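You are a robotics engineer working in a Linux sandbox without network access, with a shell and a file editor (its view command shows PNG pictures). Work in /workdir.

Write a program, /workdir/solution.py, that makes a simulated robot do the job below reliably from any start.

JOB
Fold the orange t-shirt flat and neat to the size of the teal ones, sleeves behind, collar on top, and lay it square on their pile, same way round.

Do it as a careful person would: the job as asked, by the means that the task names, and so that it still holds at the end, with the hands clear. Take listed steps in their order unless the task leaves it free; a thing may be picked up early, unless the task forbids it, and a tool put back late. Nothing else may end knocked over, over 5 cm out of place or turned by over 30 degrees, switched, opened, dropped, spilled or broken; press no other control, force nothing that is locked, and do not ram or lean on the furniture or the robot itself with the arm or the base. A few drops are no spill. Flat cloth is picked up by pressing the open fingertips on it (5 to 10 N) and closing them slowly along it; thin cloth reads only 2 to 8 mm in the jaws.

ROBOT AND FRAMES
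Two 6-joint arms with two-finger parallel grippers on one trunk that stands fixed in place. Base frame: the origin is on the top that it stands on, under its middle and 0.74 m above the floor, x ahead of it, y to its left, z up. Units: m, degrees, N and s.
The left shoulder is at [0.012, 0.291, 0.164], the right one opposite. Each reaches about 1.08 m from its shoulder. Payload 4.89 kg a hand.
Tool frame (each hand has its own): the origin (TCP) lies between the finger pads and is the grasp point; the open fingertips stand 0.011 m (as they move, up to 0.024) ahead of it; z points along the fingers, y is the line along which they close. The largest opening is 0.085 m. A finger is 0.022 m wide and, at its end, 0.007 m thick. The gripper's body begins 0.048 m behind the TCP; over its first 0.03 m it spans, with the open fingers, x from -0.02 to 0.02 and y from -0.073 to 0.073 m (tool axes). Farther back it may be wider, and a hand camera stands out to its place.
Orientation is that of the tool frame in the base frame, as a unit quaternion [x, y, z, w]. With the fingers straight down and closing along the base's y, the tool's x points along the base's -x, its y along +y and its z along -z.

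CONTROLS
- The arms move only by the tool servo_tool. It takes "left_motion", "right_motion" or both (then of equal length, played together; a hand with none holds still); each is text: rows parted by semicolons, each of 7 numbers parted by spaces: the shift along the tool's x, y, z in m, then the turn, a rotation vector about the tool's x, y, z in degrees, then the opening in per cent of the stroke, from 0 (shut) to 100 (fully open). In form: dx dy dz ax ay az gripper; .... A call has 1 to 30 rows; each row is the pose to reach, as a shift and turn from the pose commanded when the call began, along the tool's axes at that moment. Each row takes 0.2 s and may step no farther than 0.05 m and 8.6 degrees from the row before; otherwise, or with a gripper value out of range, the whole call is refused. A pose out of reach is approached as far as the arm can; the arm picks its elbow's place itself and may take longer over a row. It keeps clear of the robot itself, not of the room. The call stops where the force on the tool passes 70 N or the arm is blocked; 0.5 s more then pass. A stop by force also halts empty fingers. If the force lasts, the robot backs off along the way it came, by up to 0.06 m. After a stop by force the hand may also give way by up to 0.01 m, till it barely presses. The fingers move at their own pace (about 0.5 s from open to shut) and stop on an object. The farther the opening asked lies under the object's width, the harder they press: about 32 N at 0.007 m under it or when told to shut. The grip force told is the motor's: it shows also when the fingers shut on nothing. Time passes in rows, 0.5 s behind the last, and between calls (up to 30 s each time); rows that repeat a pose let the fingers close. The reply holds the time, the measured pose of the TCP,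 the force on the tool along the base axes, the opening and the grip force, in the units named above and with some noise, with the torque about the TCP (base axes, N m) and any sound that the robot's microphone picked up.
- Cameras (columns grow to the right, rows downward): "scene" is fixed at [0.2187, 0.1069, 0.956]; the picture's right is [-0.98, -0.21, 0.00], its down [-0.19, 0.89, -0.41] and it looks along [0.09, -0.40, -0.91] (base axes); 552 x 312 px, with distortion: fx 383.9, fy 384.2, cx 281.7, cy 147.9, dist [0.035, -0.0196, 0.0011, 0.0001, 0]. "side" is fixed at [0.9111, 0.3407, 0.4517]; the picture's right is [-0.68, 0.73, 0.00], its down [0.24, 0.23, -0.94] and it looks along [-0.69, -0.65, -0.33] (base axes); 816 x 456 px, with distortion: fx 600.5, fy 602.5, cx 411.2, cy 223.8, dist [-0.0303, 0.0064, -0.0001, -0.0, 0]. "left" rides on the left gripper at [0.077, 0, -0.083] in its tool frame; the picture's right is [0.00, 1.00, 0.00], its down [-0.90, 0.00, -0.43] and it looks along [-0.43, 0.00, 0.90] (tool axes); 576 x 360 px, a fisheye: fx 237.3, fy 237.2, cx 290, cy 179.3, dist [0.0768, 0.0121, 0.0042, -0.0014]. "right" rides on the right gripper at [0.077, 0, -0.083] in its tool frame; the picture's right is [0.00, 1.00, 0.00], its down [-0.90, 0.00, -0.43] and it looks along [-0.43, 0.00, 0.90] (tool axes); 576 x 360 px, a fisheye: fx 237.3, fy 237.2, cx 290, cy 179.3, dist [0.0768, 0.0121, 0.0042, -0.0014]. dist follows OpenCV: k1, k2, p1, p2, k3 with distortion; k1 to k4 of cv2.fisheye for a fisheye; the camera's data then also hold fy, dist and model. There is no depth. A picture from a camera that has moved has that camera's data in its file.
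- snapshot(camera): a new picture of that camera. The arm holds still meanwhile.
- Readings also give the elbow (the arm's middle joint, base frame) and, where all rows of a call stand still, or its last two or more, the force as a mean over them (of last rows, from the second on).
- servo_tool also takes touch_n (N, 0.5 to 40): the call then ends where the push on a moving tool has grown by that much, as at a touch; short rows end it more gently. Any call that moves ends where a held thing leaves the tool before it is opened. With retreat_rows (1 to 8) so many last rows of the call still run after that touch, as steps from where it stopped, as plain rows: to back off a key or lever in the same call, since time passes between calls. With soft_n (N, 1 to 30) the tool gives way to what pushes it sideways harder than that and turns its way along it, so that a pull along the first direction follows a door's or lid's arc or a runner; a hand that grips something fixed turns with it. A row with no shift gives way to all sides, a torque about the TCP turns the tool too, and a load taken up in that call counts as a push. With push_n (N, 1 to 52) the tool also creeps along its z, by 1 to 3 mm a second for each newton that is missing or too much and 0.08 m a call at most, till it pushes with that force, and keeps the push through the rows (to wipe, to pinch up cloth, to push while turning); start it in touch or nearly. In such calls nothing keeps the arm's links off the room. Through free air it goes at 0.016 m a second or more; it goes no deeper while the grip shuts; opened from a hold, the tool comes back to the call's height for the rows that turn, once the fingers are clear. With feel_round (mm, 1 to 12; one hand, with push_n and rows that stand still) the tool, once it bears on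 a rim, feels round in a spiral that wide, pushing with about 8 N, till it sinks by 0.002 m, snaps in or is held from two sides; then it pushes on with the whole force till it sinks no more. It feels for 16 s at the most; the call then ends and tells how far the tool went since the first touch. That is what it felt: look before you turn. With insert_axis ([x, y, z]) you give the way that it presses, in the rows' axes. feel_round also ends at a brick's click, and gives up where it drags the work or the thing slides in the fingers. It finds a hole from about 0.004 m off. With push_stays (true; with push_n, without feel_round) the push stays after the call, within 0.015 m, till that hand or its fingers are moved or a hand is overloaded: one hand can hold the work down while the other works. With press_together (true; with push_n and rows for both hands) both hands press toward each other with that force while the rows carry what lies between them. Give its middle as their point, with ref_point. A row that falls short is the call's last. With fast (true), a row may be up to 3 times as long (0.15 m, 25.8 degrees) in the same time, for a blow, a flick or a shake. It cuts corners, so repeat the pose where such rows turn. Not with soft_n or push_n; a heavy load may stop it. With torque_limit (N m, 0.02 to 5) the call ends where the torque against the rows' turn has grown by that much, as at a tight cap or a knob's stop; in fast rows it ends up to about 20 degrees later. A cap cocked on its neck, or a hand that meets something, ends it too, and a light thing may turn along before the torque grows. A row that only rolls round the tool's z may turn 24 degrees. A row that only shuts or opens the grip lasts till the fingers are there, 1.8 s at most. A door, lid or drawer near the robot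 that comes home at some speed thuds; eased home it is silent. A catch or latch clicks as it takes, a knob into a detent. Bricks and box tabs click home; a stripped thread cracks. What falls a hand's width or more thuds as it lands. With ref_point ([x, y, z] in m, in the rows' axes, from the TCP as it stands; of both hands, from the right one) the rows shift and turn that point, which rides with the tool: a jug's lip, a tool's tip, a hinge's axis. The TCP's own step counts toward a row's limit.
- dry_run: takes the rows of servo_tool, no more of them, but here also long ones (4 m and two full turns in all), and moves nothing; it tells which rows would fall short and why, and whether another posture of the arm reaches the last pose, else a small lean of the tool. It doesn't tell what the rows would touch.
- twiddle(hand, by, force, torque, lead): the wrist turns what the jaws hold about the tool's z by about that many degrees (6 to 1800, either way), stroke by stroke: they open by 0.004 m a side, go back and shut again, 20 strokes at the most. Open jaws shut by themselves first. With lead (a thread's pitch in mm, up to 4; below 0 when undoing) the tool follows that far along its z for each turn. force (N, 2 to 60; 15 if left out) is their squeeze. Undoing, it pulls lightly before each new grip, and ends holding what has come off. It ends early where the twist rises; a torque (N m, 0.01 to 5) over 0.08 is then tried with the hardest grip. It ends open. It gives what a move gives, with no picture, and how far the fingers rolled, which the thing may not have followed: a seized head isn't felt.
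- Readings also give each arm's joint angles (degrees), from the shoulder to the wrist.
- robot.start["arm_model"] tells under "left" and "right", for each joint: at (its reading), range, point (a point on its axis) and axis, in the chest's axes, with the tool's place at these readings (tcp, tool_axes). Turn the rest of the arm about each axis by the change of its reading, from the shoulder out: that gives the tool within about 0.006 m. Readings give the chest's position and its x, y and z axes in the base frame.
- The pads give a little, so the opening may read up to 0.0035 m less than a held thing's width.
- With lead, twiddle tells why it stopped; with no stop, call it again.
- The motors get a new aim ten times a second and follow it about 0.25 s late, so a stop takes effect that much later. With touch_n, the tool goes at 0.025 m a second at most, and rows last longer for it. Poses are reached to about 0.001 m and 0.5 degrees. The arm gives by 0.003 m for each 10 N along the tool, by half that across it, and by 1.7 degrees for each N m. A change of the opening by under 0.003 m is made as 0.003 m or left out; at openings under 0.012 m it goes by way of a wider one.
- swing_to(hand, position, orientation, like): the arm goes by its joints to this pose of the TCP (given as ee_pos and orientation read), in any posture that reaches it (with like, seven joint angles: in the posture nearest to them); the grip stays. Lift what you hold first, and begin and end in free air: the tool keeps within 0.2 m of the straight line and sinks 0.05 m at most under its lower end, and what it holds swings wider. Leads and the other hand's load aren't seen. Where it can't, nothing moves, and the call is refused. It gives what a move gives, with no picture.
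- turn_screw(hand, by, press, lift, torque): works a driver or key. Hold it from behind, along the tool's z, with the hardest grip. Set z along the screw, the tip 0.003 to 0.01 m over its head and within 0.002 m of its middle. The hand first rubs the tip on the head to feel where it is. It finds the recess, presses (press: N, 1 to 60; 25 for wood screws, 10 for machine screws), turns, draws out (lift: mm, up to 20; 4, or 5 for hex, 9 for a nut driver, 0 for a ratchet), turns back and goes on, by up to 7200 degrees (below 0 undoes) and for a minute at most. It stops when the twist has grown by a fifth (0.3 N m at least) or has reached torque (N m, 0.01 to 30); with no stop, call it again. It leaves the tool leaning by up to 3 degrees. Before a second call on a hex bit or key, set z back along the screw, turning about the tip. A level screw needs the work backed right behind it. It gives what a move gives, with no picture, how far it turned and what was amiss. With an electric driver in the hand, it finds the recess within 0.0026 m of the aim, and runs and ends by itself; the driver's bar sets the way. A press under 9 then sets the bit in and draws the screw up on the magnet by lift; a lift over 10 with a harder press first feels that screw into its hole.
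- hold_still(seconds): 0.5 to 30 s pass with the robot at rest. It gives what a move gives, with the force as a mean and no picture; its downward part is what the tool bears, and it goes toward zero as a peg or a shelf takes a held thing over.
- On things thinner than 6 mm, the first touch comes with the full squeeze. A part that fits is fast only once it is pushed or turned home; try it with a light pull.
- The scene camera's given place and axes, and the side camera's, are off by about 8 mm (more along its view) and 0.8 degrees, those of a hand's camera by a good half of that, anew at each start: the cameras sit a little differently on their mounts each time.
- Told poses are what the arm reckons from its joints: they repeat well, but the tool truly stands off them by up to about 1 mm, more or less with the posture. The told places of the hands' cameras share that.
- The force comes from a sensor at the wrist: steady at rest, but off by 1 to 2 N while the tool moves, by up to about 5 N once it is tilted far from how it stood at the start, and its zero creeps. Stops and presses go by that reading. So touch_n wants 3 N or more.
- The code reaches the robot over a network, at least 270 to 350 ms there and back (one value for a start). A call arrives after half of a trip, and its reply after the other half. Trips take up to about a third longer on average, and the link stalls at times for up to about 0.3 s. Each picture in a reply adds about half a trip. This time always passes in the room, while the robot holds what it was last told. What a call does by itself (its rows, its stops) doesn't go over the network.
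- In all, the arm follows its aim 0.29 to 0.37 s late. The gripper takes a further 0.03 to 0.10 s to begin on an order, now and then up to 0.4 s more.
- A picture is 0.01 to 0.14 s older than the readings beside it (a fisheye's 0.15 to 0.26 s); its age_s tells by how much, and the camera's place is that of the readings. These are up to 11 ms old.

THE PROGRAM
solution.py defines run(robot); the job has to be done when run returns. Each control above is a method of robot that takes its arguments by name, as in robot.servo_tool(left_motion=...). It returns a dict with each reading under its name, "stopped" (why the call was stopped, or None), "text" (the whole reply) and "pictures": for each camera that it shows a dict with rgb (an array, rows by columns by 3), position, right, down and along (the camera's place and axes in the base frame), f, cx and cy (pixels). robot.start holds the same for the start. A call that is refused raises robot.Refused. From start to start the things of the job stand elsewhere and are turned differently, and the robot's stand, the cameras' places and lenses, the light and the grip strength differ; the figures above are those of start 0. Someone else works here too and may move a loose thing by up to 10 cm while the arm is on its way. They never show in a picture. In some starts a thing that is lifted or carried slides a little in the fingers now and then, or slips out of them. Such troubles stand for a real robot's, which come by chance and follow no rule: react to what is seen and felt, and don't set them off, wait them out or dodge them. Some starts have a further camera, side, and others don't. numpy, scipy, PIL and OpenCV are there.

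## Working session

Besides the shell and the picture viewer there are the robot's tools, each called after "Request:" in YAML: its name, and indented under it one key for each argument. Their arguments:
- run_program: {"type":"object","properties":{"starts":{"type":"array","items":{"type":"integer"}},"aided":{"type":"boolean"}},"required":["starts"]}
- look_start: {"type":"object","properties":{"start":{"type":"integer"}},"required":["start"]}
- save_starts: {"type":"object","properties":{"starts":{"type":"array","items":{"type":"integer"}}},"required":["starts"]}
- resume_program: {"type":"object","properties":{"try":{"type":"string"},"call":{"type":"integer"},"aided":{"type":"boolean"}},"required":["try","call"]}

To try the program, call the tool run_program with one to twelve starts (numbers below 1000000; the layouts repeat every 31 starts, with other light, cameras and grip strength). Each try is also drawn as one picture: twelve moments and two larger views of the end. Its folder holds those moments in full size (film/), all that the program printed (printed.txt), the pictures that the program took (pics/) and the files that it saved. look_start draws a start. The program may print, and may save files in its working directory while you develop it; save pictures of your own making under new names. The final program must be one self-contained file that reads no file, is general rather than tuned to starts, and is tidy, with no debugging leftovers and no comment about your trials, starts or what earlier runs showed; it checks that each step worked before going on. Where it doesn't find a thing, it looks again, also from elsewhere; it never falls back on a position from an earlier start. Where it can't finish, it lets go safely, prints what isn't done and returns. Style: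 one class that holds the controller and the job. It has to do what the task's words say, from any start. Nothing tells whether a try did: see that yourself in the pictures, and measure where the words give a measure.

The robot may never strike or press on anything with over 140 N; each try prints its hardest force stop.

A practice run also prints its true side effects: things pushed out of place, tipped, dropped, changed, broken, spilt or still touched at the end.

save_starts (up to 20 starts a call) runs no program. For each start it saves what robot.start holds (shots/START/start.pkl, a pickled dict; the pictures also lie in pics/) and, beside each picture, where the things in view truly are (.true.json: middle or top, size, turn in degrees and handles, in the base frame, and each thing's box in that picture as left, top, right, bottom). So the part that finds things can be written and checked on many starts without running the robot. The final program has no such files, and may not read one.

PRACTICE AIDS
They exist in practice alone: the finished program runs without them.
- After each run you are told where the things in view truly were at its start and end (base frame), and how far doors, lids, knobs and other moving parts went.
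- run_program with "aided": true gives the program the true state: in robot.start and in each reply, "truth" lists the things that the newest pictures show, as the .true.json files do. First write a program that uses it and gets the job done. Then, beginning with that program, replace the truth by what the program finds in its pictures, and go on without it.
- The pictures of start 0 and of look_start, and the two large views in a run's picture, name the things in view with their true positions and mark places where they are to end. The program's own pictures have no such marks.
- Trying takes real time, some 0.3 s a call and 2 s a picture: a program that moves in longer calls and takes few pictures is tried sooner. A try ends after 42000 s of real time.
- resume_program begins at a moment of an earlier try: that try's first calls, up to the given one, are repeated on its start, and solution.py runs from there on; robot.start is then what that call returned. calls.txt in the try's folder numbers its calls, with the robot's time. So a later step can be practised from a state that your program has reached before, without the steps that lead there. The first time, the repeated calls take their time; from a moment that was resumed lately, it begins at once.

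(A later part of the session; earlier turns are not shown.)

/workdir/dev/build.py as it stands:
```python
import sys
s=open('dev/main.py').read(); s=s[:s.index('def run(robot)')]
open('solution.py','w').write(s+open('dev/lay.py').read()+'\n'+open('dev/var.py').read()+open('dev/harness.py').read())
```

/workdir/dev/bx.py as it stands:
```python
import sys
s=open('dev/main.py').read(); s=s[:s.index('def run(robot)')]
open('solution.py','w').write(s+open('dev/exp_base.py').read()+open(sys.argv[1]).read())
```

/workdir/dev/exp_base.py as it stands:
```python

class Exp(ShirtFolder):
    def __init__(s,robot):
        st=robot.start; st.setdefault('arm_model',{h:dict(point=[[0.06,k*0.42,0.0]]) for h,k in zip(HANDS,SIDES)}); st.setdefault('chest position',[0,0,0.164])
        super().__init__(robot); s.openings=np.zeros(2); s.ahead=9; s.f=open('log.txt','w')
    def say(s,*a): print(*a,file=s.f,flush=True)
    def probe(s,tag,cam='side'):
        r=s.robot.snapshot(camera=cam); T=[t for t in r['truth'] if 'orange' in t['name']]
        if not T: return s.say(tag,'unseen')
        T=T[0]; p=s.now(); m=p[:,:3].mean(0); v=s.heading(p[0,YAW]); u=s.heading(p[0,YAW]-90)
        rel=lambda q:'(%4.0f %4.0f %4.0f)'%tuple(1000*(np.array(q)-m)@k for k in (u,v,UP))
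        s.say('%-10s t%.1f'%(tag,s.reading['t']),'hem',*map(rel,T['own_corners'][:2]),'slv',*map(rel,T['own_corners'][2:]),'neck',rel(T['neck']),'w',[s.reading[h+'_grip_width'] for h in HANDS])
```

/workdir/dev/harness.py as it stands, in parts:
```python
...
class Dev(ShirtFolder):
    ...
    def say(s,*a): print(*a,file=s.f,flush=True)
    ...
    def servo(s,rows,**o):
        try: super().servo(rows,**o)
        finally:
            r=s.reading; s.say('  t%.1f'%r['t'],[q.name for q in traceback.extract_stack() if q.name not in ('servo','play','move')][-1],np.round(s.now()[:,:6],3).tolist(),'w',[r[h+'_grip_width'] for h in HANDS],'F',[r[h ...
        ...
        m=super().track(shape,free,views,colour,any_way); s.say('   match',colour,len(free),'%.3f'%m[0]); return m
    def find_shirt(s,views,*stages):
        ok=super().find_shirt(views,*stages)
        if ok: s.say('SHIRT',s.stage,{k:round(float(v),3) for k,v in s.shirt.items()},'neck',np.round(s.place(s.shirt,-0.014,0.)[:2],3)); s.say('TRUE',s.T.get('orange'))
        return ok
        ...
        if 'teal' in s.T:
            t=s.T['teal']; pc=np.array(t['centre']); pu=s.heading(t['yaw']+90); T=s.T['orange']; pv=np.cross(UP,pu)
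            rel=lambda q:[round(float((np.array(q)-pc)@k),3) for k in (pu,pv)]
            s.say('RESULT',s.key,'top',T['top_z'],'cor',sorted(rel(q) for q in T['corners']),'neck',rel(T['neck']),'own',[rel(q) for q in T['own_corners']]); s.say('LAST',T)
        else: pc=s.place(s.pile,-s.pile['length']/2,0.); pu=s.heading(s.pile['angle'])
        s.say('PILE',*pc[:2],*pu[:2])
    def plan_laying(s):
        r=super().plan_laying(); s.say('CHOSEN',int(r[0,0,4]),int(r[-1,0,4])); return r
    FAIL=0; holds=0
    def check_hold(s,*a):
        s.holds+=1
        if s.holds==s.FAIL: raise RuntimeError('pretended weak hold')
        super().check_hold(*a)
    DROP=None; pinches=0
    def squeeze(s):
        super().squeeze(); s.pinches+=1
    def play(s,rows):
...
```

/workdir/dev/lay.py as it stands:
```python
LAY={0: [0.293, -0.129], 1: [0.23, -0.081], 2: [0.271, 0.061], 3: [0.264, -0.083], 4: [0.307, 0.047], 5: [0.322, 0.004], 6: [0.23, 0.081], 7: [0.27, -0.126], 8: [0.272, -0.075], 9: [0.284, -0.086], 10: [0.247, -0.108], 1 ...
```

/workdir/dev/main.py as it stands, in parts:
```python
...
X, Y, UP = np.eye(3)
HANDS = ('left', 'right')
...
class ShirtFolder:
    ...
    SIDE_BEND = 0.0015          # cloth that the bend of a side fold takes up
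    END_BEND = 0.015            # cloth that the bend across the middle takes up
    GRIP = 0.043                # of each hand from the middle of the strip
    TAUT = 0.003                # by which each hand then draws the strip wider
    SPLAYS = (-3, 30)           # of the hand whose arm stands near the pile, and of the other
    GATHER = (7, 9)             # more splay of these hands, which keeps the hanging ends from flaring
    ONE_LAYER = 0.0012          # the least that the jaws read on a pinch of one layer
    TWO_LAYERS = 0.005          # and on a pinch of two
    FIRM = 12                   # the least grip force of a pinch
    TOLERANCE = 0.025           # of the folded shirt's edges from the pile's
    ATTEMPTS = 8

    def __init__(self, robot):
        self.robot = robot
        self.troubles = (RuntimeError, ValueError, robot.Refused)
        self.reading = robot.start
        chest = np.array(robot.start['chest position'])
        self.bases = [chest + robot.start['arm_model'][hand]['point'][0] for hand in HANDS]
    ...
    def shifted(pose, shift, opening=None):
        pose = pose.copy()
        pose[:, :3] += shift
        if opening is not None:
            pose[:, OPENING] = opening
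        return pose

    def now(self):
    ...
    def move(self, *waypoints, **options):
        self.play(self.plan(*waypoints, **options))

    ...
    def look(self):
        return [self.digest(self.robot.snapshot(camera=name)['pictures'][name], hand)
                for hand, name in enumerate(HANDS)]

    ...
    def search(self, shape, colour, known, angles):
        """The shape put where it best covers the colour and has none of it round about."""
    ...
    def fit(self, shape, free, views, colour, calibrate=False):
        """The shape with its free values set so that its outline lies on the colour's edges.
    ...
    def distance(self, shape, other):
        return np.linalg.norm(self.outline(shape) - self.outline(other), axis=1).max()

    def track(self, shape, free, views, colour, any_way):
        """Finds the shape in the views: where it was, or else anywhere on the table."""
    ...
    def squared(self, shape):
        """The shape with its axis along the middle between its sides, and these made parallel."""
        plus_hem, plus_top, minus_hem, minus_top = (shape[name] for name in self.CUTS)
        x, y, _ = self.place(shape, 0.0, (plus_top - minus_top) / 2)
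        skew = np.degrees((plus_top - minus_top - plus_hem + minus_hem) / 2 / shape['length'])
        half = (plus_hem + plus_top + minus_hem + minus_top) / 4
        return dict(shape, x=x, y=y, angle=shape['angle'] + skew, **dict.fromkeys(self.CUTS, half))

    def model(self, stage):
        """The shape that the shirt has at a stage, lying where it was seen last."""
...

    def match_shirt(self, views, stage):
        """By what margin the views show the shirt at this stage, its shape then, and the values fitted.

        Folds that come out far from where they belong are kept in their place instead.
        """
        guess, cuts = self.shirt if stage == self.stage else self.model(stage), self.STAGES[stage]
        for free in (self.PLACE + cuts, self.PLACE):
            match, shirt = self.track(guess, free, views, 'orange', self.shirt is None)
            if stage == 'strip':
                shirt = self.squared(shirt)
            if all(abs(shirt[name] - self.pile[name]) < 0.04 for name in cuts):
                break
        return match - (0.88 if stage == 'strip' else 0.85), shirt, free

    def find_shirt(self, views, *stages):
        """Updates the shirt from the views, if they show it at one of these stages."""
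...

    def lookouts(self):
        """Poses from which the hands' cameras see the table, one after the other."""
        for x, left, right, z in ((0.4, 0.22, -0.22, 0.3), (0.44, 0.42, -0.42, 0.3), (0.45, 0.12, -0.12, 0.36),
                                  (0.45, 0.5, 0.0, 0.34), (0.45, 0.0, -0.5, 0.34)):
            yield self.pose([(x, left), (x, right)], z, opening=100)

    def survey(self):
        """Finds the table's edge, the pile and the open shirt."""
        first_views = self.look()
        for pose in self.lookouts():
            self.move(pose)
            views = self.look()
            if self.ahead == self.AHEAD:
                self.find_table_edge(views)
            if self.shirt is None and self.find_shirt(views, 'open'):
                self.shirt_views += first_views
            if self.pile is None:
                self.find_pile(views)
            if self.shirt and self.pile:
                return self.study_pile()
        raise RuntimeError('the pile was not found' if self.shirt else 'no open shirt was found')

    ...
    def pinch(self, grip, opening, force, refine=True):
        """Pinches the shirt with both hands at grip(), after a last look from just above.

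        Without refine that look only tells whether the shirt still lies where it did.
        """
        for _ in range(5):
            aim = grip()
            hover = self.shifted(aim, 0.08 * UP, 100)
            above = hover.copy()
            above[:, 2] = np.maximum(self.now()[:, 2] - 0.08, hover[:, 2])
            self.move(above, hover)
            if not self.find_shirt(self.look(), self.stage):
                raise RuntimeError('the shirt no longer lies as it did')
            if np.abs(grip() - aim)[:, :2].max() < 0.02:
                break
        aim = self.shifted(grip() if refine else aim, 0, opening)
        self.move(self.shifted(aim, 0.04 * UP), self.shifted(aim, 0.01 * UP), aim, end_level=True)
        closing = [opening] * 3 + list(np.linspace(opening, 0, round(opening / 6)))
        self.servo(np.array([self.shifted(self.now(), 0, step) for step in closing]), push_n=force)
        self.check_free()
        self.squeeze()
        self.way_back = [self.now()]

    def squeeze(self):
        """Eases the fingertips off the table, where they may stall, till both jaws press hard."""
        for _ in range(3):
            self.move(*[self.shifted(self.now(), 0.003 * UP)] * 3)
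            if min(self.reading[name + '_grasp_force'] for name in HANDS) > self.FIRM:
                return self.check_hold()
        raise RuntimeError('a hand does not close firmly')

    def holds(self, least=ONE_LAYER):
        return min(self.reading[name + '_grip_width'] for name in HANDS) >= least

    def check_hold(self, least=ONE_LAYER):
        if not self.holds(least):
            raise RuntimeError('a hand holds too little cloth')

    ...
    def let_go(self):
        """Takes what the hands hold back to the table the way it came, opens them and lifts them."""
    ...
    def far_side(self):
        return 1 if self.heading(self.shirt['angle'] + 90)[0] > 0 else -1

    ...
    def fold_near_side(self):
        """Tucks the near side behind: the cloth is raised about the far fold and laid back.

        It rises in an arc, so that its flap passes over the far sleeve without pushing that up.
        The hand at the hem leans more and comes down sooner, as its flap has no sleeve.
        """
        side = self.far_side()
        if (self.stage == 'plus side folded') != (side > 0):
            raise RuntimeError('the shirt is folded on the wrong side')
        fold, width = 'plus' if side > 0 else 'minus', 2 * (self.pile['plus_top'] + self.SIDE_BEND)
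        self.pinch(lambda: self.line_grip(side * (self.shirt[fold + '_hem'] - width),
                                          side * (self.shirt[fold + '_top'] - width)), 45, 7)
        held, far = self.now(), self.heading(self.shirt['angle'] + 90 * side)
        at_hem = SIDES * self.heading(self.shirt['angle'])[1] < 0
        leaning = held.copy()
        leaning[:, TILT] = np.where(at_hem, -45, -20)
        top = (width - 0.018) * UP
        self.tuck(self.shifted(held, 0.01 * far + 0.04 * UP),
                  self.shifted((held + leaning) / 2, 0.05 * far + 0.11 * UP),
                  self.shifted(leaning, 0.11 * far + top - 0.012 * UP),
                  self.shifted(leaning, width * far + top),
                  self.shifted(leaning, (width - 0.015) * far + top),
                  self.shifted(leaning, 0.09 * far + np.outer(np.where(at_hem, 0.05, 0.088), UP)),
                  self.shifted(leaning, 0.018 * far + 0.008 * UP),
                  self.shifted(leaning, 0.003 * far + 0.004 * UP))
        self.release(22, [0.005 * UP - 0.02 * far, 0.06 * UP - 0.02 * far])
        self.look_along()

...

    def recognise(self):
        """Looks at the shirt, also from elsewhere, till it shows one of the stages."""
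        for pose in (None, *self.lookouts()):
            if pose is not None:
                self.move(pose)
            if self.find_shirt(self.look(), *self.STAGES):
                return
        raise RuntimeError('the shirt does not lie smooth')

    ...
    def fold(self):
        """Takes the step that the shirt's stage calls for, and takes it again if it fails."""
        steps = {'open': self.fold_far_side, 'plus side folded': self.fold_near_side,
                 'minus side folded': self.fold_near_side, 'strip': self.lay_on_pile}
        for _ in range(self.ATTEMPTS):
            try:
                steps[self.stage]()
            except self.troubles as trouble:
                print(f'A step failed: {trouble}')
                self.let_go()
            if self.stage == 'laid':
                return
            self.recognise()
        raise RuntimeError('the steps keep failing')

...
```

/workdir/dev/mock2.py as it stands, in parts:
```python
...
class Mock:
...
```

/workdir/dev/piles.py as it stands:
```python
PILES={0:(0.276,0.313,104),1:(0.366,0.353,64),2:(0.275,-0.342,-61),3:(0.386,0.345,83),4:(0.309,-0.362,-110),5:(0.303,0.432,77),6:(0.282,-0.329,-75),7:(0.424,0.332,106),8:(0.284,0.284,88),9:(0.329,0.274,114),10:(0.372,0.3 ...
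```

View /workdir/runs/028_start135489/film.png

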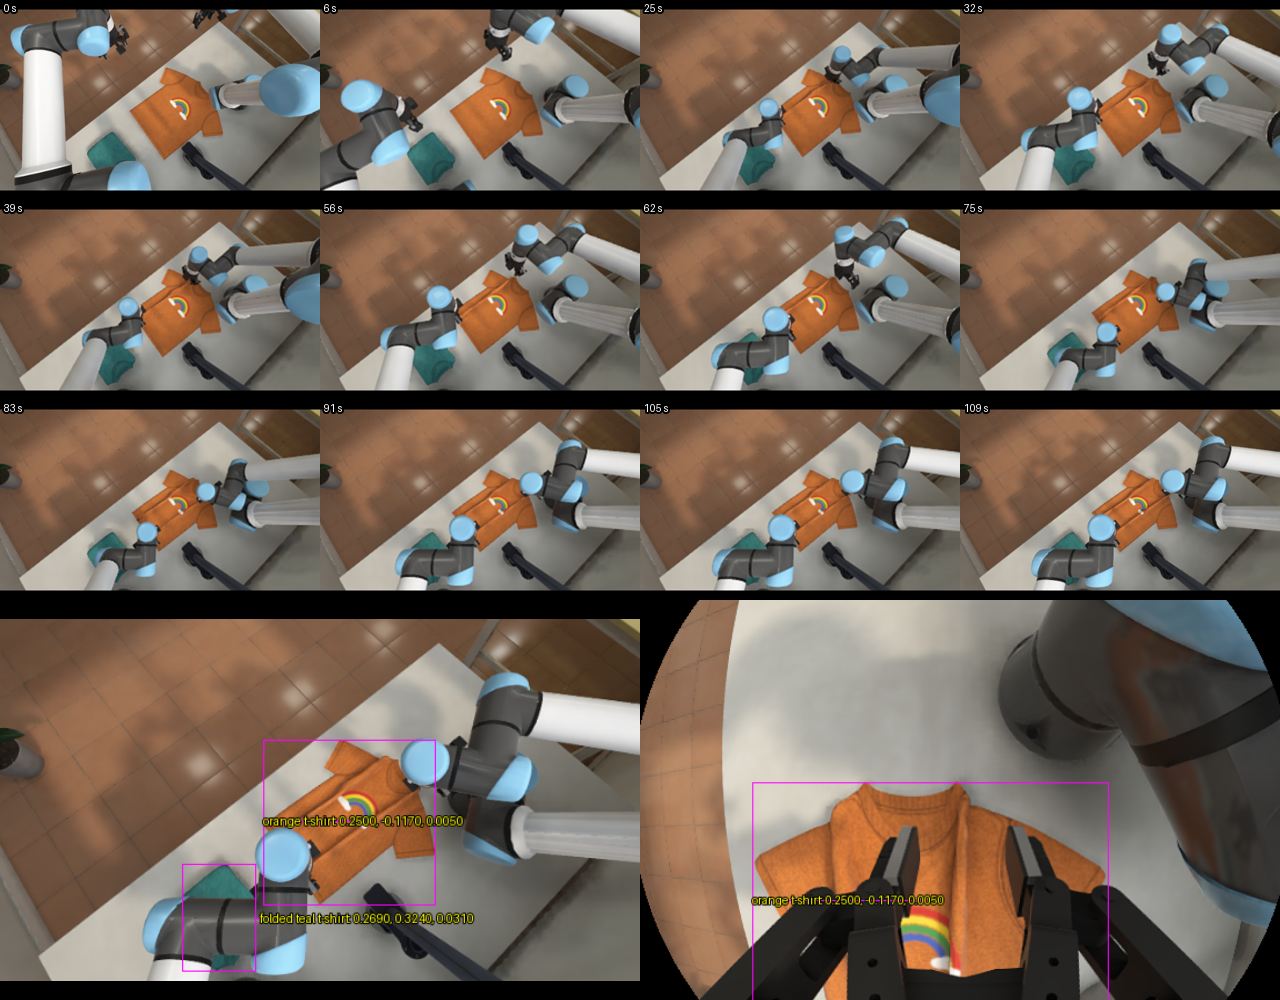

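Request:
run_program:
  starts: [119975,125149,126298,129744,134341,135489]
  aided: true

```text
start 119975: the program ran to its end; ended at 33 s after 19 calls; force stops 0; side effects: rainbow tee is still touched; picture: runs/029_start119975/film.png
truly, at the start (base frame, m): orange t-shirt middle [0.322, 0.004, 0.002], its own corners (two of the hem, then the upper outer ends) [[0.497, 0.229, 0.002], [0.164, 0.242, 0.002], [0.065, -0.1, 0.002], [0.568, -0.118, 0.002]], the middle of its top edge [0.314, -0.199, 0.002], 100% lying open; folded teal t-shirt middle [0.303, 0.432, 0.031], turned 77.0 degrees; folded teal t-shirt middle [0.307, 0.442, 0.01], turned 74.0 degrees
truly, at the end (base frame, m): orange t-shirt middle [0.331, 0.003, 0.003], its own corners (two of the hem, then the upper outer ends) [[0.481, 0.231, 0.002], [0.181, 0.241, 0.002], [0.082, -0.102, 0.002], [0.556, -0.125, 0.002]], the middle of its top edge [0.332, -0.2, 0.002], 97% lying open; folded teal t-shirt middle [0.303, 0.432, 0.031], turned 77.0 degrees; folded teal t-shirt middle [0.307, 0.442, 0.01], turned 74.0 degrees
FAILED TypeError("'int' object is not callable")

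start 125149: the program ran to its end; ended at 25 s after 16 calls; force stops 0; side effects: rainbow tee is still touched; picture: runs/029_start125149/film.png
truly, at the start (base frame, m): orange t-shirt middle [0.271, 0.061, 0.002], its own corners (two of the hem, then the upper outer ends) [[0.094, -0.162, 0.002], [0.427, -0.178, 0.002], [0.529, 0.164, 0.003], [0.025, 0.186, 0.002]], the middle of its top edge [0.281, 0.264, 0.002], 100% lying open; folded teal t-shirt middle [0.275, -0.342, 0.031], turned -61.0 degrees; folded teal t-shirt middle [0.278, -0.353, 0.01], turned -64.0 degrees
truly, at the end (base frame, m): orange t-shirt middle [0.281, 0.062, 0.003], its own corners (two of the hem, then the upper outer ends) [[0.111, -0.162, 0.002], [0.411, -0.177, 0.004], [0.516, 0.17, 0.003], [0.043, 0.189, 0.002]], the middle of its top edge [0.3, 0.263, 0.002], 98% lying open; folded teal t-shirt middle [0.275, -0.342, 0.031], turned -61.0 degrees; folded teal t-shirt middle [0.278, -0.353, 0.01], turned -64.0 degrees
FAILED TypeError("'int' object is not callable")

start 126298: the program ran to its end; ended at 28 s after 16 calls; force stops 0; side effects: rainbow tee is still touched; picture: runs/029_start126298/film.png
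truly, at the start (base frame, m): orange t-shirt middle [0.307, 0.047, 0.002], its own corners (two of the hem, then the upper outer ends) [[0.147, -0.189, 0.002], [0.48, -0.18, 0.002], [0.556, 0.169, 0.003], [0.051, 0.155, 0.003]], the middle of its top edge [0.301, 0.25, 0.002], 100% lying open; folded teal t-shirt middle [0.309, -0.362, 0.031], turned -110.0 degrees
truly, at the end (base frame, m): orange t-shirt middle [0.316, 0.048, 0.003], its own corners (two of the hem, then the upper outer ends) [[0.165, -0.189, 0.002], [0.461, -0.18, 0.004], [0.541, 0.174, 0.003], [0.068, 0.156, 0.002]], the middle of its top edge [0.318, 0.25, 0.002], 96% lying open; folded teal t-shirt middle [0.309, -0.362, 0.031], turned -110.0 degrees; folded teal t-shirt middle [0.304, -0.366, 0.01], turned -113.0 degrees
FAILED TypeError("'int' object is not callable")

start 129744: the program ran to its end; ended at 28 s after 16 calls; force stops 0; side effects: rainbow tee is still touched; picture: runs/029_start129744/film.png
truly, at the start (base frame, m): orange t-shirt middle [0.284, -0.086, 0.002], its own corners (two of the hem, then the upper outer ends) [[0.422, 0.163, 0.002], [0.091, 0.124, 0.002], [0.047, -0.229, 0.003], [0.548, -0.17, 0.003]], the middle of its top edge [0.307, -0.287, 0.002], 100% lying open; folded teal t-shirt middle [0.329, 0.274, 0.031], turned 114.0 degrees; folded teal t-shirt middle [0.326, 0.283, 0.01], turned 111.0 degrees
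truly, at the end (base frame, m): orange t-shirt middle [0.294, -0.087, 0.003], its own corners (two of the hem, then the upper outer ends) [[0.405, 0.161, 0.002], [0.109, 0.124, 0.002], [0.068, -0.231, 0.002], [0.529, -0.18, 0.002]], the middle of its top edge [0.33, -0.285, 0.002], 97% lying open; folded teal t-shirt middle [0.329, 0.274, 0.031], turned 114.0 degrees; folded teal t-shirt middle [0.326, 0.283, 0.01], turned 111.0 degrees
FAILED TypeError("'int' object is not callable")

start 134341: the program ran to its end; ended at 32 s after 19 calls; force stops 0; side effects: rainbow tee is still touched; picture: runs/029_start134341/film.png
truly, at the start (base frame, m): orange t-shirt middle [0.296, 0.041, 0.002], its own corners (two of the hem, then the upper outer ends) [[0.455, 0.278, 0.002], [0.123, 0.267, 0.002], [0.048, -0.082, 0.003], [0.552, -0.066, 0.003]], the middle of its top edge [0.303, -0.162, 0.002], 100% lying open; folded teal t-shirt middle [0.396, 0.45, 0.031], turned 109.0 degrees; folded teal t-shirt middle [0.394, 0.456, 0.01], turned 107.0 degrees
truly, at the end (base frame, m): orange t-shirt middle [0.306, 0.039, 0.003], its own corners (two of the hem, then the upper outer ends) [[0.439, 0.278, 0.002], [0.139, 0.265, 0.002], [0.068, -0.085, 0.002], [0.537, -0.072, 0.002]], the middle of its top edge [0.325, -0.161, 0.002], 97% lying open; folded teal t-shirt middle [0.396, 0.45, 0.031], turned 109.0 degrees; folded teal t-shirt middle [0.394, 0.456, 0.01], turned 107.0 degrees
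FAILED TypeError("'int' object is not callable")

start 135489: the program ran to its end; ended at 27 s after 16 calls; force stops 0; side effects: rainbow tee is still touched; picture: runs/029_start135489/film.png
truly, at the start (base frame, m): orange t-shirt middle [0.234, -0.113, 0.002], its own corners (two of the hem, then the upper outer ends) [[0.414, 0.108, 0.002], [0.082, 0.128, 0.002], [-0.025, -0.212, 0.003], [0.478, -0.243, 0.003]], the middle of its top edge [0.221, -0.315, 0.002], 100% lying open
truly, at the end (base frame, m): orange t-shirt middle [0.243, -0.115, 0.003], its own corners (two of the hem, then the upper outer ends) [[0.398, 0.109, 0.002], [0.101, 0.127, 0.002], [-0.007, -0.214, 0.002], [0.46, -0.249, 0.002]], the middle of its top edge [0.239, -0.317, 0.002], 97% lying open; folded teal t-shirt middle [0.269, 0.324, 0.031], turned 91.0 degrees; folded teal t-shirt middle [0.27, 0.333, 0.01], turned 88.0 degrees
FAILED TypeError("'int' object is not callable")
```

```bash
cd /workdir && for d in runs/029_*; do echo $d; grep -E "^  t.* (pinch|squeeze) " $d/log.txt | tail -2 | sed -E 's/\[\[([^]]*)\], \[([^]]*)\]\] w/ w/' | cut -c1-200; done; sed -i 's/FAIL=0; holds=0/FAIL=0; n_holds=0/; s/s\.holds+=1/s.n_holds+=1/; s/if s\.holds==s\.FAIL/if s.n_holds==s.FAIL/' dev/harness.py; grep -n holds dev/harness.py
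cat > dev/x5.py <<'E'
def run(robot):
    s=Exp(robot); held=s.now()
    w=lambda t:s.say(t,s.reading['t'],'w',[s.reading[h+'_grip_width'] for h in HANDS],'G',[s.reading[h+'_grasp_force'] for h in HANDS],'z',np.round(s.now()[:,2],4).tolist(),'Fz',[s.reading[h+'_ft_force'][2] for h in HANDS],s.reading['stopped'])
    w('start')
    for z in (0.003,0.006,0.009,0.015,0.025,0.04,0.08):
        s.servo(np.array([s.shifted(held,z*UP)]*3)); w(z)
E
python3 dev/bx.py dev/x5.py
```

```text
runs/029_start119975
  t30.4 pinch  w [0.0059, 0.0056] F [[-1.7, 0.5, 6.9], [-1.2, -0.1, 8.1]] G [4.6, 3.0]
  t32.0 squeeze  w [0.0056, 0.0053] F [[0.7, -0.2, 2.6], [0.8, 0.5, 1.1]] G [4.2, 2.7]
runs/029_start125149
  t22.0 pinch  w [0.0032, 0.004] F [[-2.6, 0.6, 13.6], [-0.2, 0.9, 5.4]] G [22.5, 22.5]
  t23.6 squeeze  w [0.0032, 0.004] F [[0.1, -0.4, 0.5], [0.4, 0.0, 1.3]] G [22.9, 22.7]
runs/029_start126298
  t24.8 pinch  w [0.0046, 0.0059] F [[0.5, -0.1, 5.7], [0.2, 2.3, 7.3]] G [3.9, 5.7]
  t27.1 squeeze  w [0.0046, 0.0035] F [[0.4, -0.3, 1.1], [-0.9, 0.5, 0.2]] G [3.1, 20.7]
runs/029_start129744
  t25.7 pinch  w [0.0048, 0.0032] F [[0.2, 0.9, 6.1], [-0.2, -0.3, 6.6]] G [7.6, 43.6]
  t27.2 squeeze  w [0.0048, 0.0032] F [[0.4, 0.0, 1.1], [-0.8, -0.4, 1.8]] G [7.6, 43.4]
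runs/029_start134341
  t29.2 pinch  w [0.0052, 0.0036] F [[-1.1, 1.1, 7.0], [0.9, 0.5, 7.2]] G [5.5, 30.3]
  t30.8 squeeze  w [0.0052, 0.0036] F [[0.5, 0.2, 0.9], [0.3, 0.5, 1.5]] G [4.9, 29.7]
runs/029_start135489
  t24.4 pinch  w [0.004, 0.0048] F [[-0.6, -0.1, 10.0], [0.2, 0.0, 4.1]] G [23.9, 4.9]
  t26.0 squeeze  w [0.004, 0.0048] F [[-0.5, 0.2, 0.7], [0.6, 0.0, -0.2]] G [24.0, 4.2]
40:    FAIL=0; n_holds=0
42:        s.n_holds+=1
43:        if s.n_holds==s.FAIL: raise RuntimeError('pretended weak hold')
```

Request:
resume_program:
  try: "028_start126298"
  call: 35
  aided: true

```text
start 126298: the program ran to its end; ended at 87 s after 7 calls; force stops 0; side effects: rainbow tee is still touched; picture: runs/030_start126298/film.png
truly, at the start (base frame, m): orange t-shirt middle [0.307, 0.047, 0.002], its own corners (two of the hem, then the upper outer ends) [[0.147, -0.189, 0.002], [0.48, -0.18, 0.002], [0.556, 0.169, 0.003], [0.051, 0.155, 0.003]], the middle of its top edge [0.301, 0.25, 0.002], 100% lying open; folded teal t-shirt middle [0.309, -0.362, 0.031], turned -110.0 degrees
truly, at the end (base frame, m): orange t-shirt middle [0.369, 0.052, 0.028], its own corners (two of the hem, then the upper outer ends) [[0.32, -0.18, 0.026], [0.401, -0.178, 0.002], [0.334, 0.16, 0.001], [0.233, 0.16, 0.001]], the middle of its top edge [0.377, 0.252, 0.029], 52% lying open; folded teal t-shirt middle [0.309, -0.362, 0.031], turned -110.0 degrees; folded teal t-shirt middle [0.304, -0.366, 0.01], turned -113.0 degrees
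```

```bash
cd /workdir && cat runs/030_start126298/log.txt
```

```text
start 75.5 w [0.0049, 0.0049] G [4.9, 3.4] z [0.0265, 0.0266] Fz [6.7, 4.5] None
0.003 77.2 w [0.0046, 0.0046] G [4.4, 3.9] z [0.0276, 0.027] Fz [0.3, 1.5] None
0.006 78.8 w [0.0046, 0.0046] G [4.4, 3.9] z [0.0323, 0.0328] Fz [0.2, 0.1] None
0.009 80.5 w [0.0046, 0.0046] G [4.2, 3.4] z [0.0353, 0.0355] Fz [0.5, 0.0] None
0.015 82.1 w [0.0046, 0.0046] G [5.0, 3.9] z [0.0413, 0.0416] Fz [-0.1, -0.1] None
0.025 83.8 w [0.0046, 0.0046] G [4.7, 3.6] z [0.0515, 0.0519] Fz [-0.1, -0.3] None
0.04 85.4 w [0.0046, 0.0046] G [3.9, 3.7] z [0.0666, 0.0662] Fz [-0.4, -1.1] None
0.08 87.1 w [0.0046, 0.0046] G [3.9, 3.3] z [0.1066, 0.1066] Fz [-0.5, -0.6] None
```

```bash
cd /workdir && python3 - <<'E'
s=open('dev/main.py').read()
def rep(a,b):
    global s
    assert s.count(a)==1,a
    s=s.replace(a,b)
a=s.index('    def match_shirt('); b=s.index('    def lookouts(')
s=s[:a]+'''    def find_shirt(self, views, stage, least=0.85):
        """Updates the shirt from the views, if they show it at this stage.

        Folds that come out far from where they belong are kept in their place instead.
        """
        guess, cuts = self.shirt if stage == self.stage else self.model(stage), self.STAGES[stage]
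        for free in (self.PLACE + cuts, self.PLACE):
            match, shirt = self.track(guess, free, views, 'orange', self.shirt is None)
            if stage == 'strip':
                shirt = self.squared(shirt)
            if all(abs(shirt[name] - self.pile[name]) < 0.04 for name in cuts):
                break
        if match < least:
            return False
        if stage != self.stage or self.distance(shirt, self.shirt) > (0.025 if stage == 'open' else 0.012):
            self.shirt_views = []
        self.shirt_views = views + self.shirt_views[:4]
        if stage == 'open':
            shirt = self.fit(dict(shirt, length=1.0), free + ('scale',), self.shirt_views, 'orange', True)
            shirt['length'] = -self.PATTERN[0, 0] * shirt['scale']
        else:
            shirt = self.fit(shirt, free, self.shirt_views, 'orange')
        self.shirt, self.stage = shirt, stage
        return True

'''+s[b:]
rep("self.find_shirt(self.look(), self.stage):","self.find_shirt(self.look(), self.stage, least=0.78):")
a=s.index('    def squeeze('); b=s.index('    def holds('); s=s[:a]+s[b:]
rep('''        self.squeeze()
''','''        self.move(*[self.shifted(self.now(), 0.003 * UP)] * 3)
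        self.check_hold()
''')
rep("    FIRM = 12                   # the least grip force of a pinch\n","    LAST = 14\n")
rep("closing = [opening] * 3 + list(np.linspace(opening, 0, round(opening / 6)))","closing = [opening] * 3 + [*np.linspace(opening, self.LAST, round((opening - self.LAST) / 6) + 1), 0]")
rep('''        if (self.stage == 'plus side folded') != (side > 0):
            raise RuntimeError('the shirt is folded on the wrong side')
''','')
rep('''    def recognise(self):
        """Looks at the shirt, also from elsewhere, till it shows one of the stages."""
''','''    def next_stage(self):
        if self.stage == 'open':
            return 'plus side folded' if self.far_side() > 0 else 'minus side folded'
        return 'strip'

    def recognise(self, stages):
        """Looks at the shirt, also from elsewhere, till it shows one of the stages, the likelier first."""
''')
rep('''            if self.find_shirt(self.look(), *self.STAGES):
''','''            views = self.look()
            if any(self.find_shirt(views, stage) for stage in stages):
''')
rep('''            try:
                steps[self.stage]()''','''            likely = [self.next_stage(), self.stage]
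            try:
                steps[self.stage]()''')
rep('''                self.let_go()
            if self.stage == 'laid':''','''                self.let_go()
                likely.reverse()
            if self.stage == 'laid':''')
rep('self.recognise()','self.recognise(likely)')
open('dev/main.py','w').write(s)
s=open('dev/harness.py').read()
rep('''    def find_shirt(s,views,*stages):
        ok=super().find_shirt(views,*stages)''','''    def find_shirt(s,views,stage,**k):
        ok=super().find_shirt(views,stage,**k)''')
rep('''    def squeeze(s):
        super().squeeze(); s.pinches+=1''','''    def pinch(s,*a,**k):
        super().pinch(*a,**k); s.pinches+=1''')
open('dev/harness.py','w').write(s)
E
cat > dev/var.py <<'E'
VAR={5:dict(LAST=14),2:dict(LAST=14),4:dict(LAST=14),9:dict(LAST=21),18:dict(LAST=21),19:dict(LAST=21)}
E
cat > dev/g.py <<'E'
import sys,re,glob
for run in sys.argv[1:]:
  for d in sorted(glob.glob(f'runs/{run}_start*'),key=lambda d:int(d.split('start')[1])):
    T=open(d+'/log.txt').read(); L=[(l.split()[1],eval(re.search(r' w (\[.*?\])',l)[1]),eval(re.search(r' G (\[.*\])',l)[1])) for l in T.split('\n') if l.startswith('  t')]
    out=[]
    for a,b,c in zip(L,L[1:],L[2:]):
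        if b[0]=='pinch' and c[0]!='pinch' and max(b[1])<0.03: out.append(' '.join('%.1f/%2.0f>%.1f/%2.0f>%.1f/%2.0f'%(1000*a[1][h],a[2][h],1000*b[1][h],b[2][h],1000*c[1][h],c[2][h]) for h in (0,1)))
    print(d.split('start')[1],re.search(r'variant (.*)',T)[1] if 'variant' in T else ''); print('   '+'\n   '.join(out))
E
python3 dev/mock2.py 1 2 && python3 dev/build.py && python3 - <<'E'
# the harness on the mock robot
import sys,os; sys.path.insert(0,'dev'); sys.path.insert(0,'.')
import mock2, solution
solution.run(mock2.Mock(5)); print(open('log.txt').read()[-400:]); os.remove('log.txt')
E
```

```text
  lay [[[15, 4], [15, 39]], [[30, 4], [30, 39]], [[45, -1], [45, 32]]] The shirt lies folded on the pile.
1 ok t 73 calls 28 snaps 22 cpu 8
  lay [[[0, 39], [0, 4]], [[12, 33], [12, 3]], [[50, 32], [50, -1]]] The shirt lies folded on the pile.
2 ok t 71 calls 28 snaps 22 cpu 6
The shirt lies folded on the pile.
FAILED KeyError('side_orientation')
es']: s.merge(s.robot.snapshot(camera='side'))
                                                    ~~~~~~~~~~~~~~~~^^^^^^^^^^^^^^^
  File "/workdir/dev/mock2.py", line 32, in snapshot
    p=dict(s.start['pictures'][camera]); R=Rotation.from_quat(s.st[camera+'_orientation'])
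                                                              ~~~~^^^^^^^^^^^^^^^^^^^^^^^
KeyError: 'side_orientation'

LOOK
```

Request:
run_program:
  starts: [119975,125149,126298,129744,134341,135489]
  aided: true

```text
start 119975: the program ran to its end; ended at 120 s after 56 calls; force stops 0; side effects: none; picture: runs/031_start119975/film.png
truly, at the start (base frame, m): orange t-shirt middle [0.322, 0.004, 0.002], its own corners (two of the hem, then the upper outer ends) [[0.497, 0.229, 0.002], [0.164, 0.242, 0.002], [0.065, -0.1, 0.002], [0.568, -0.118, 0.002]], the middle of its top edge [0.314, -0.199, 0.002], 100% lying open; folded teal t-shirt middle [0.303, 0.432, 0.031], turned 77.0 degrees; folded teal t-shirt middle [0.307, 0.442, 0.01], turned 74.0 degrees
truly, at the end (base frame, m): orange t-shirt middle [0.316, 0.426, 0.057], its own corners (two of the hem, then the upper outer ends) [[0.232, 0.433, 0.053], [0.243, 0.472, 0.052], [0.26, 0.392, 0.073], [0.266, 0.486, 0.062]], the middle of its top edge [0.211, 0.459, 0.043], 27% lying open; folded teal t-shirt middle [0.304, 0.432, 0.031], turned 77.0 degrees; folded teal t-shirt middle [0.307, 0.442, 0.01], turned 74.0 degrees
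The shirt lies folded on the pile.

start 125149: the program ran to its end; ended at 121 s after 53 calls; force stops 0; side effects: none; picture: runs/031_start125149/film.png
truly, at the start (base frame, m): orange t-shirt middle [0.271, 0.061, 0.002], its own corners (two of the hem, then the upper outer ends) [[0.094, -0.162, 0.002], [0.427, -0.178, 0.002], [0.529, 0.164, 0.003], [0.025, 0.186, 0.002]], the middle of its top edge [0.281, 0.264, 0.002], 100% lying open; folded teal t-shirt middle [0.275, -0.342, 0.031], turned -61.0 degrees; folded teal t-shirt middle [0.278, -0.353, 0.01], turned -64.0 degrees
truly, at the end (base frame, m): orange t-shirt middle [0.259, -0.345, 0.058], its own corners (two of the hem, then the upper outer ends) [[0.325, -0.274, 0.048], [0.352, -0.319, 0.049], [0.273, -0.31, 0.057], [0.317, -0.344, 0.067]], the middle of its top edge [0.352, -0.295, 0.043], 27% lying open; folded teal t-shirt middle [0.275, -0.342, 0.031], turned -61.0 degrees; folded teal t-shirt middle [0.278, -0.353, 0.01], turned -64.0 degrees
The shirt lies folded on the pile.

start 126298: the program ran to its end; ended at 112 s after 53 calls; force stops 0; side effects: none; picture: runs/031_start126298/film.png
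truly, at the start (base frame, m): orange t-shirt middle [0.307, 0.047, 0.002], its own corners (two of the hem, then the upper outer ends) [[0.147, -0.189, 0.002], [0.48, -0.18, 0.002], [0.556, 0.169, 0.003], [0.051, 0.155, 0.003]], the middle of its top edge [0.301, 0.25, 0.002], 100% lying open; folded teal t-shirt middle [0.309, -0.362, 0.031], turned -110.0 degrees
truly, at the end (base frame, m): orange t-shirt middle [0.295, -0.357, 0.057], its own corners (two of the hem, then the upper outer ends) [[0.394, -0.343, 0.046], [0.381, -0.402, 0.055], [0.354, -0.322, 0.053], [0.323, -0.408, 0.063]], the middle of its top edge [0.398, -0.407, 0.048], 26% lying open; folded teal t-shirt middle [0.309, -0.362, 0.031], turned -110.0 degrees; folded teal t-shirt middle [0.304, -0.366, 0.01], turned -113.0 degrees
The shirt lies folded on the pile.

start 129744: the program ran to its end; ended at 112 s after 53 calls; force stops 0; side effects: none; picture: runs/031_start129744/film.png
truly, at the start (base frame, m): orange t-shirt middle [0.284, -0.086, 0.002], its own corners (two of the hem, then the upper outer ends) [[0.422, 0.163, 0.002], [0.091, 0.124, 0.002], [0.047, -0.229, 0.003], [0.548, -0.17, 0.003]], the middle of its top edge [0.307, -0.287, 0.002], 100% lying open; folded teal t-shirt middle [0.329, 0.274, 0.031], turned 114.0 degrees; folded teal t-shirt middle [0.326, 0.283, 0.01], turned 111.0 degrees
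truly, at the end (base frame, m): orange t-shirt middle [0.344, 0.277, 0.057], its own corners (two of the hem, then the upper outer ends) [[0.278, 0.23, 0.059], [0.246, 0.268, 0.049], [0.313, 0.218, 0.074], [0.306, 0.26, 0.047]], the middle of its top edge [0.242, 0.235, 0.043], 27% lying open; folded teal t-shirt middle [0.329, 0.274, 0.031], turned 114.0 degrees; folded teal t-shirt middle [0.326, 0.283, 0.01], turned 111.0 degrees
The shirt lies folded on the pile.

start 134341: the program ran to its end; ended at 106 s after 56 calls; force stops 0; side effects: none; picture: runs/031_start134341/film.png
truly, at the start (base frame, m): orange t-shirt middle [0.296, 0.041, 0.002], its own corners (two of the hem, then the upper outer ends) [[0.455, 0.278, 0.002], [0.123, 0.267, 0.002], [0.048, -0.082, 0.003], [0.552, -0.066, 0.003]], the middle of its top edge [0.303, -0.162, 0.002], 100% lying open; folded teal t-shirt middle [0.396, 0.45, 0.031], turned 109.0 degrees; folded teal t-shirt middle [0.394, 0.456, 0.01], turned 107.0 degrees
truly, at the end (base frame, m): orange t-shirt middle [0.408, 0.453, 0.059], its own corners (two of the hem, then the upper outer ends) [[0.331, 0.412, 0.056], [0.34, 0.447, 0.068], [0.37, 0.398, 0.063], [0.374, 0.481, 0.062]], the middle of its top edge [0.305, 0.415, 0.05], 26% lying open; folded teal t-shirt middle [0.396, 0.45, 0.031], turned 109.0 degrees; folded teal t-shirt middle [0.394, 0.456, 0.01], turned 107.0 degrees
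The shirt lies folded on the pile.

start 135489: the program ran to its end; ended at 96 s after 53 calls; force stops 0; side effects: none; picture: runs/031_start135489/film.png
truly, at the start (base frame, m): orange t-shirt middle [0.234, -0.113, 0.002], its own corners (two of the hem, then the upper outer ends) [[0.414, 0.108, 0.002], [0.082, 0.128, 0.002], [-0.025, -0.212, 0.003], [0.478, -0.243, 0.003]], the middle of its top edge [0.221, -0.315, 0.002], 100% lying open
truly, at the end (base frame, m): orange t-shirt middle [0.287, 0.321, 0.056], its own corners (two of the hem, then the upper outer ends) [[0.225, 0.296, 0.052], [0.21, 0.363, 0.048], [0.227, 0.29, 0.072], [0.23, 0.338, 0.05]], the middle of its top edge [0.18, 0.31, 0.045], 29% lying open; folded teal t-shirt middle [0.269, 0.324, 0.031], turned 91.0 degrees; folded teal t-shirt middle [0.27, 0.333, 0.01], turned 88.0 degrees
The shirt lies folded on the pile.
```

```bash
cd /workdir && python3 dev/g.py 031; python3 dev/meas.py 031
```

```text
119975 5 {'LAST': 14}
   4.0/25>4.0/26>3.7/26 4.3/ 7>4.3/ 7>4.3/ 6
   4.0/ 5>4.0/ 6>3.7/ 4 4.0/ 8>4.0/ 7>4.0/ 8
   7.1/24>7.1/23>7.1/24 7.7/12>7.1/11>6.8/11
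125149 2 {'LAST': 14}
   4.0/ 5>4.0/ 4>4.0/ 5 4.0/22>4.0/23>4.0/23
   4.3/ 6>4.3/ 5>4.3/ 6 4.3/ 6>4.3/ 6>4.3/ 5
   8.3/12>7.9/11>6.8/ 8 8.3/15>7.9/14>7.2/12
126298 4 {'LAST': 14}
   3.8/ 6>3.8/ 6>3.8/ 6 3.8/21>3.8/21>3.5/21
   3.5/21>3.5/20>3.5/21 3.8/ 6>3.8/ 6>3.5/ 6
   7.7/14>7.3/14>7.3/14 7.7/19>7.7/19>7.7/18
129744 9 {'LAST': 21}
   3.2/44>3.2/44>3.2/44 3.2/44>3.2/43>3.2/44
   4.8/ 5>3.2/44>2.8/44 3.2/43>3.2/43>3.2/43
   8.4/44>8.4/44>8.4/44 8.8/ 9>8.4/ 9>7.6/ 5
134341 18 {'LAST': 21}
   4.1/20>4.1/20>4.1/20 3.6/22>3.6/21>3.6/21
   3.2/28>3.2/28>3.2/27 3.6/21>3.6/22>3.6/21
   8.4/ 5>8.0/ 3>5.6/28 8.0/27>8.0/27>8.0/26
135489 19 {'LAST': 21}
   4.0/21>4.0/20>4.0/20 3.5/23>3.5/23>3.5/23
   3.3/20>3.3/20>2.9/19 4.0/18>4.0/19>4.0/19
   7.3/21>6.8/21>6.8/22 7.9/18>7.7/17>6.8/16
119975 L5  u -117 107 v  -96  98 size 219x190 an -5 W 165 181 189 fill 87 z82 neck 97 -5 44 45 LAST:14
125149 L2  u -108 114 v  -87  99 size 223x184 an -1 W 174 178 182 fill 90 z85 neck 90 4 0 45 LAST:14
126298 L4  u -119 113 v -101  81 size 228x183 an -2 W 164 173 181 fill 87 z82 neck 99 -12 0 25 LAST:14
129744 L9  u -118 114 v  -96  97 size 232x193 an  0 W 177 186 191 fill 90 z81 neck 95 0 34 45 LAST:21
134341 L18 u -109 111 v  -93  89 size 218x183 an  1 W 161 174 180 fill 85 z84 neck 97 3 14 5 LAST:21
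135489 L19 u -123 102 v -102 103 size 224x205 an  1 W 183 201 194 fill 87 z81 neck 89 12 44 45 LAST:21
mean [-116.  110.  -96.   94.  224.  190.   -1.  171.  182.  186.   88.]
```

View /workdir/dev/a.png

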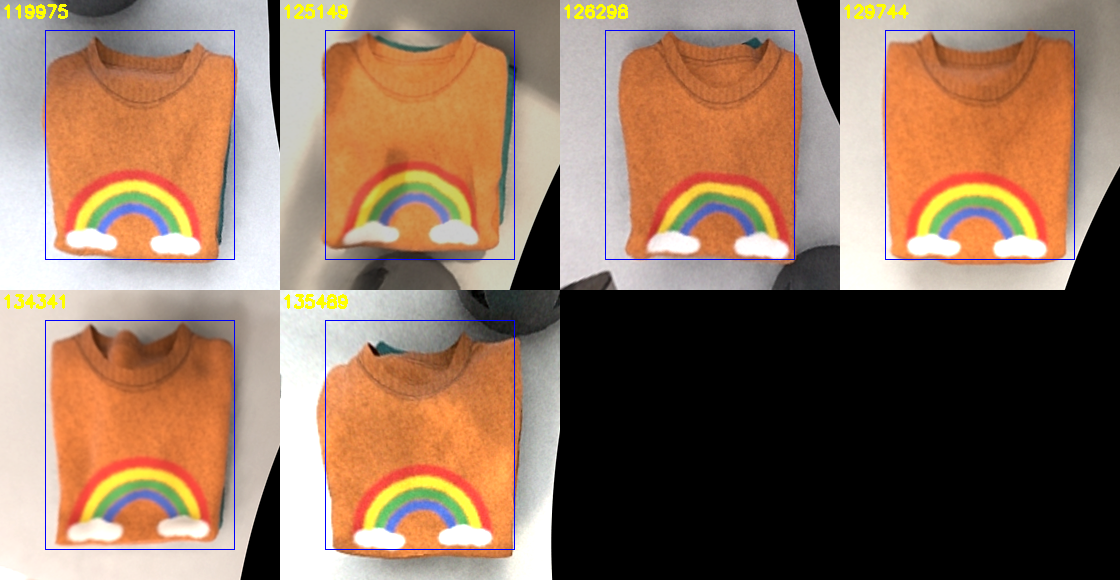

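```bash
cd /workdir && ls runs/031_start134341/pics/*.png | xargs -n1 basename | tr '\n' ' '; python3 - <<'E'
import cv2,numpy as np,glob
P=[p for p in sorted(glob.glob('runs/031_start134341/pics/*.png')) if 'left' in p or 'right' in p]
print(P[-14:])
sel=P[-12:-10]+P[-8:-2]
im=[cv2.imread(p) for p in sel]
cv2.imwrite('dev/b.png',np.vstack([np.hstack(im[i:i+2]) for i in range(0,8,2)]))
E
grep -E "^  t" runs/031_start134341/log.txt | tail -12 | cut -c1-250
```

```text
000_left.png 000_right.png 000_scene.png 000_side.png 001_left.png 002_right.png 004_left.png 005_right.png 008_left.png 009_right.png 012_left.png 013_right.png 015_left.png 016_right.png 026_left.png 027_right.png 030_left.png 031_right.png 041_left.png 042_right.png 044_left.png 045_right.png 049_left.png 050_right.png 058_left.png 059_right.png 065_left.png 066_right.png 067_side.png 069_left.png 070_right.png ['runs/031_start134341/pics/030_left.png', 'runs/031_start134341/pics/031_right.png', 'runs/031_start134341/pics/041_left.png', 'runs/031_start134341/pics/042_right.png', 'runs/031_start134341/pics/044_left.png', 'runs/031_start134341/pics/045_right.png', 'runs/031_start134341/pics/049_left.png', 'runs/031_start134341/pics/050_right.png', 'runs/031_start134341/pics/058_left.png', 'runs/031_start134341/pics/059_right.png', 'runs/031_start134341/pics/065_left.png', 'runs/031_start134341/pics/066_right.png', 'runs/031_start134341/pics/069_left.png', 'runs/031_start134341/pics/070_right.png']
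  t62.3 view_pile [[0.396, 0.426, 0.26, 90.0, 0.243, 0.081], [0.42, 0.031, 0.26, -90.0, 0.081, -0.243]] w [0.0848, 0.0853] F [[0.6, 0.0, 0.6], [0.1, 0.0, -0.3]] G [0.1, 0.1]
  t67.4 lay_on_pile [[0.346, 0.163, 0.206, 179.994, -0.229, -2.979], [0.432, -0.037, 0.206, 0.163, -0.28, 29.545]] w [0.0848, 0.0853] F [[0.4, 1.2, 0.3], [0.6, -0.5, -0.7]] G [0.2, 0.0]
  t69.2 pinch [[0.345, 0.064, 0.116, 179.882, -0.111, -3.093], [0.432, 0.063, 0.116, 0.251, 0.051, 30.269]] w [0.0848, 0.0853] F [[0.4, 0.7, 0.6], [0.0, -0.5, -0.5]] G [0.0, 0.1]
  t71.9 pinch [[0.346, 0.063, 0.036, 180.352, 0.335, -2.865], [0.432, 0.064, 0.036, -0.392, -0.132, 30.269]] w [0.056, 0.0547] F [[0.3, 0.4, 0.7], [0.0, -0.6, -0.7]] G [0.1, 0.1]
  t81.1 pinch [[0.346, 0.063, 0.029, 180.237, 0.338, -2.636], [0.427, 0.065, 0.03, -0.17, -0.192, 30.159]] w [0.0084, 0.008] F [[0.2, -0.6, 8.5], [-1.6, 0.2, 9.8]] G [4.6, 27.1]
  t82.7 pinch [[0.345, 0.063, 0.029, 180.346, 0.106, -2.75], [0.426, 0.065, 0.03, -0.281, -0.162, 30.129]] w [0.008, 0.008] F [[0.7, 0.7, 2.9], [-0.1, 0.2, 4.4]] G [2.9, 26.6]
  t85.9 carry [[0.341, 0.064, 0.302, 180.229, 0.007, 3.669], [0.429, 0.064, 0.301, 0.254, 0.032, 38.645]] w [0.0056, 0.008] F [[1.0, 0.6, 0.3], [-0.3, -0.7, -1.8]] G [28.3, 26.5]
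  t92.8 carry [[0.29, 0.458, 0.302, 109.667, 14.756, 4.23], [0.32, 0.371, 0.303, -70.34, 14.946, 39.107]] w [0.0056, 0.0076] F [[0.5, -0.8, 0.2], [0.0, 0.1, -2.2]] G [27.8, 25.3]
  t97.4 lay_on_pile [[0.466, 0.519, 0.092, 109.113, 5.219, -1.208], [0.497, 0.432, 0.09, -70.585, 5.295, 32.232]] w [0.0056, 0.0076] F [[0.1, -1.7, 0.4], [-1.3, 1.8, -0.8]] G [28.2, 25.8]
  t99.5 lay_on_pile [[0.472, 0.52, 0.147, 109.113, 5.219, -1.208], [0.51, 0.406, 0.137, -70.585, 5.295, 32.232]] w [0.0237, 0.0237] F [[0.3, 0.6, -0.3], [-0.4, -0.1, -1.3]] G [0.0, 0.1]
  t100.9 lay_on_pile [[0.458, 0.558, 0.217, 109.044, 5.317, -1.139], [0.524, 0.369, 0.207, -70.522, 4.972, 32.021]] w [0.0853, 0.0853] F [[0.4, 0.3, 0.3], [-0.3, -0.2, -1.0]] G [0.1, 0.0]
  t103.6 view_pile [[0.397, 0.425, 0.259, 90.162, -0.001, -0.486], [0.418, 0.03, 0.26, -90.323, 0.163, 0.486]] w [0.0853, 0.0853] F [[0.3, 0.7, 0.3], [0.2, -0.2, 0.0]] G [0.1, 0.0]
```

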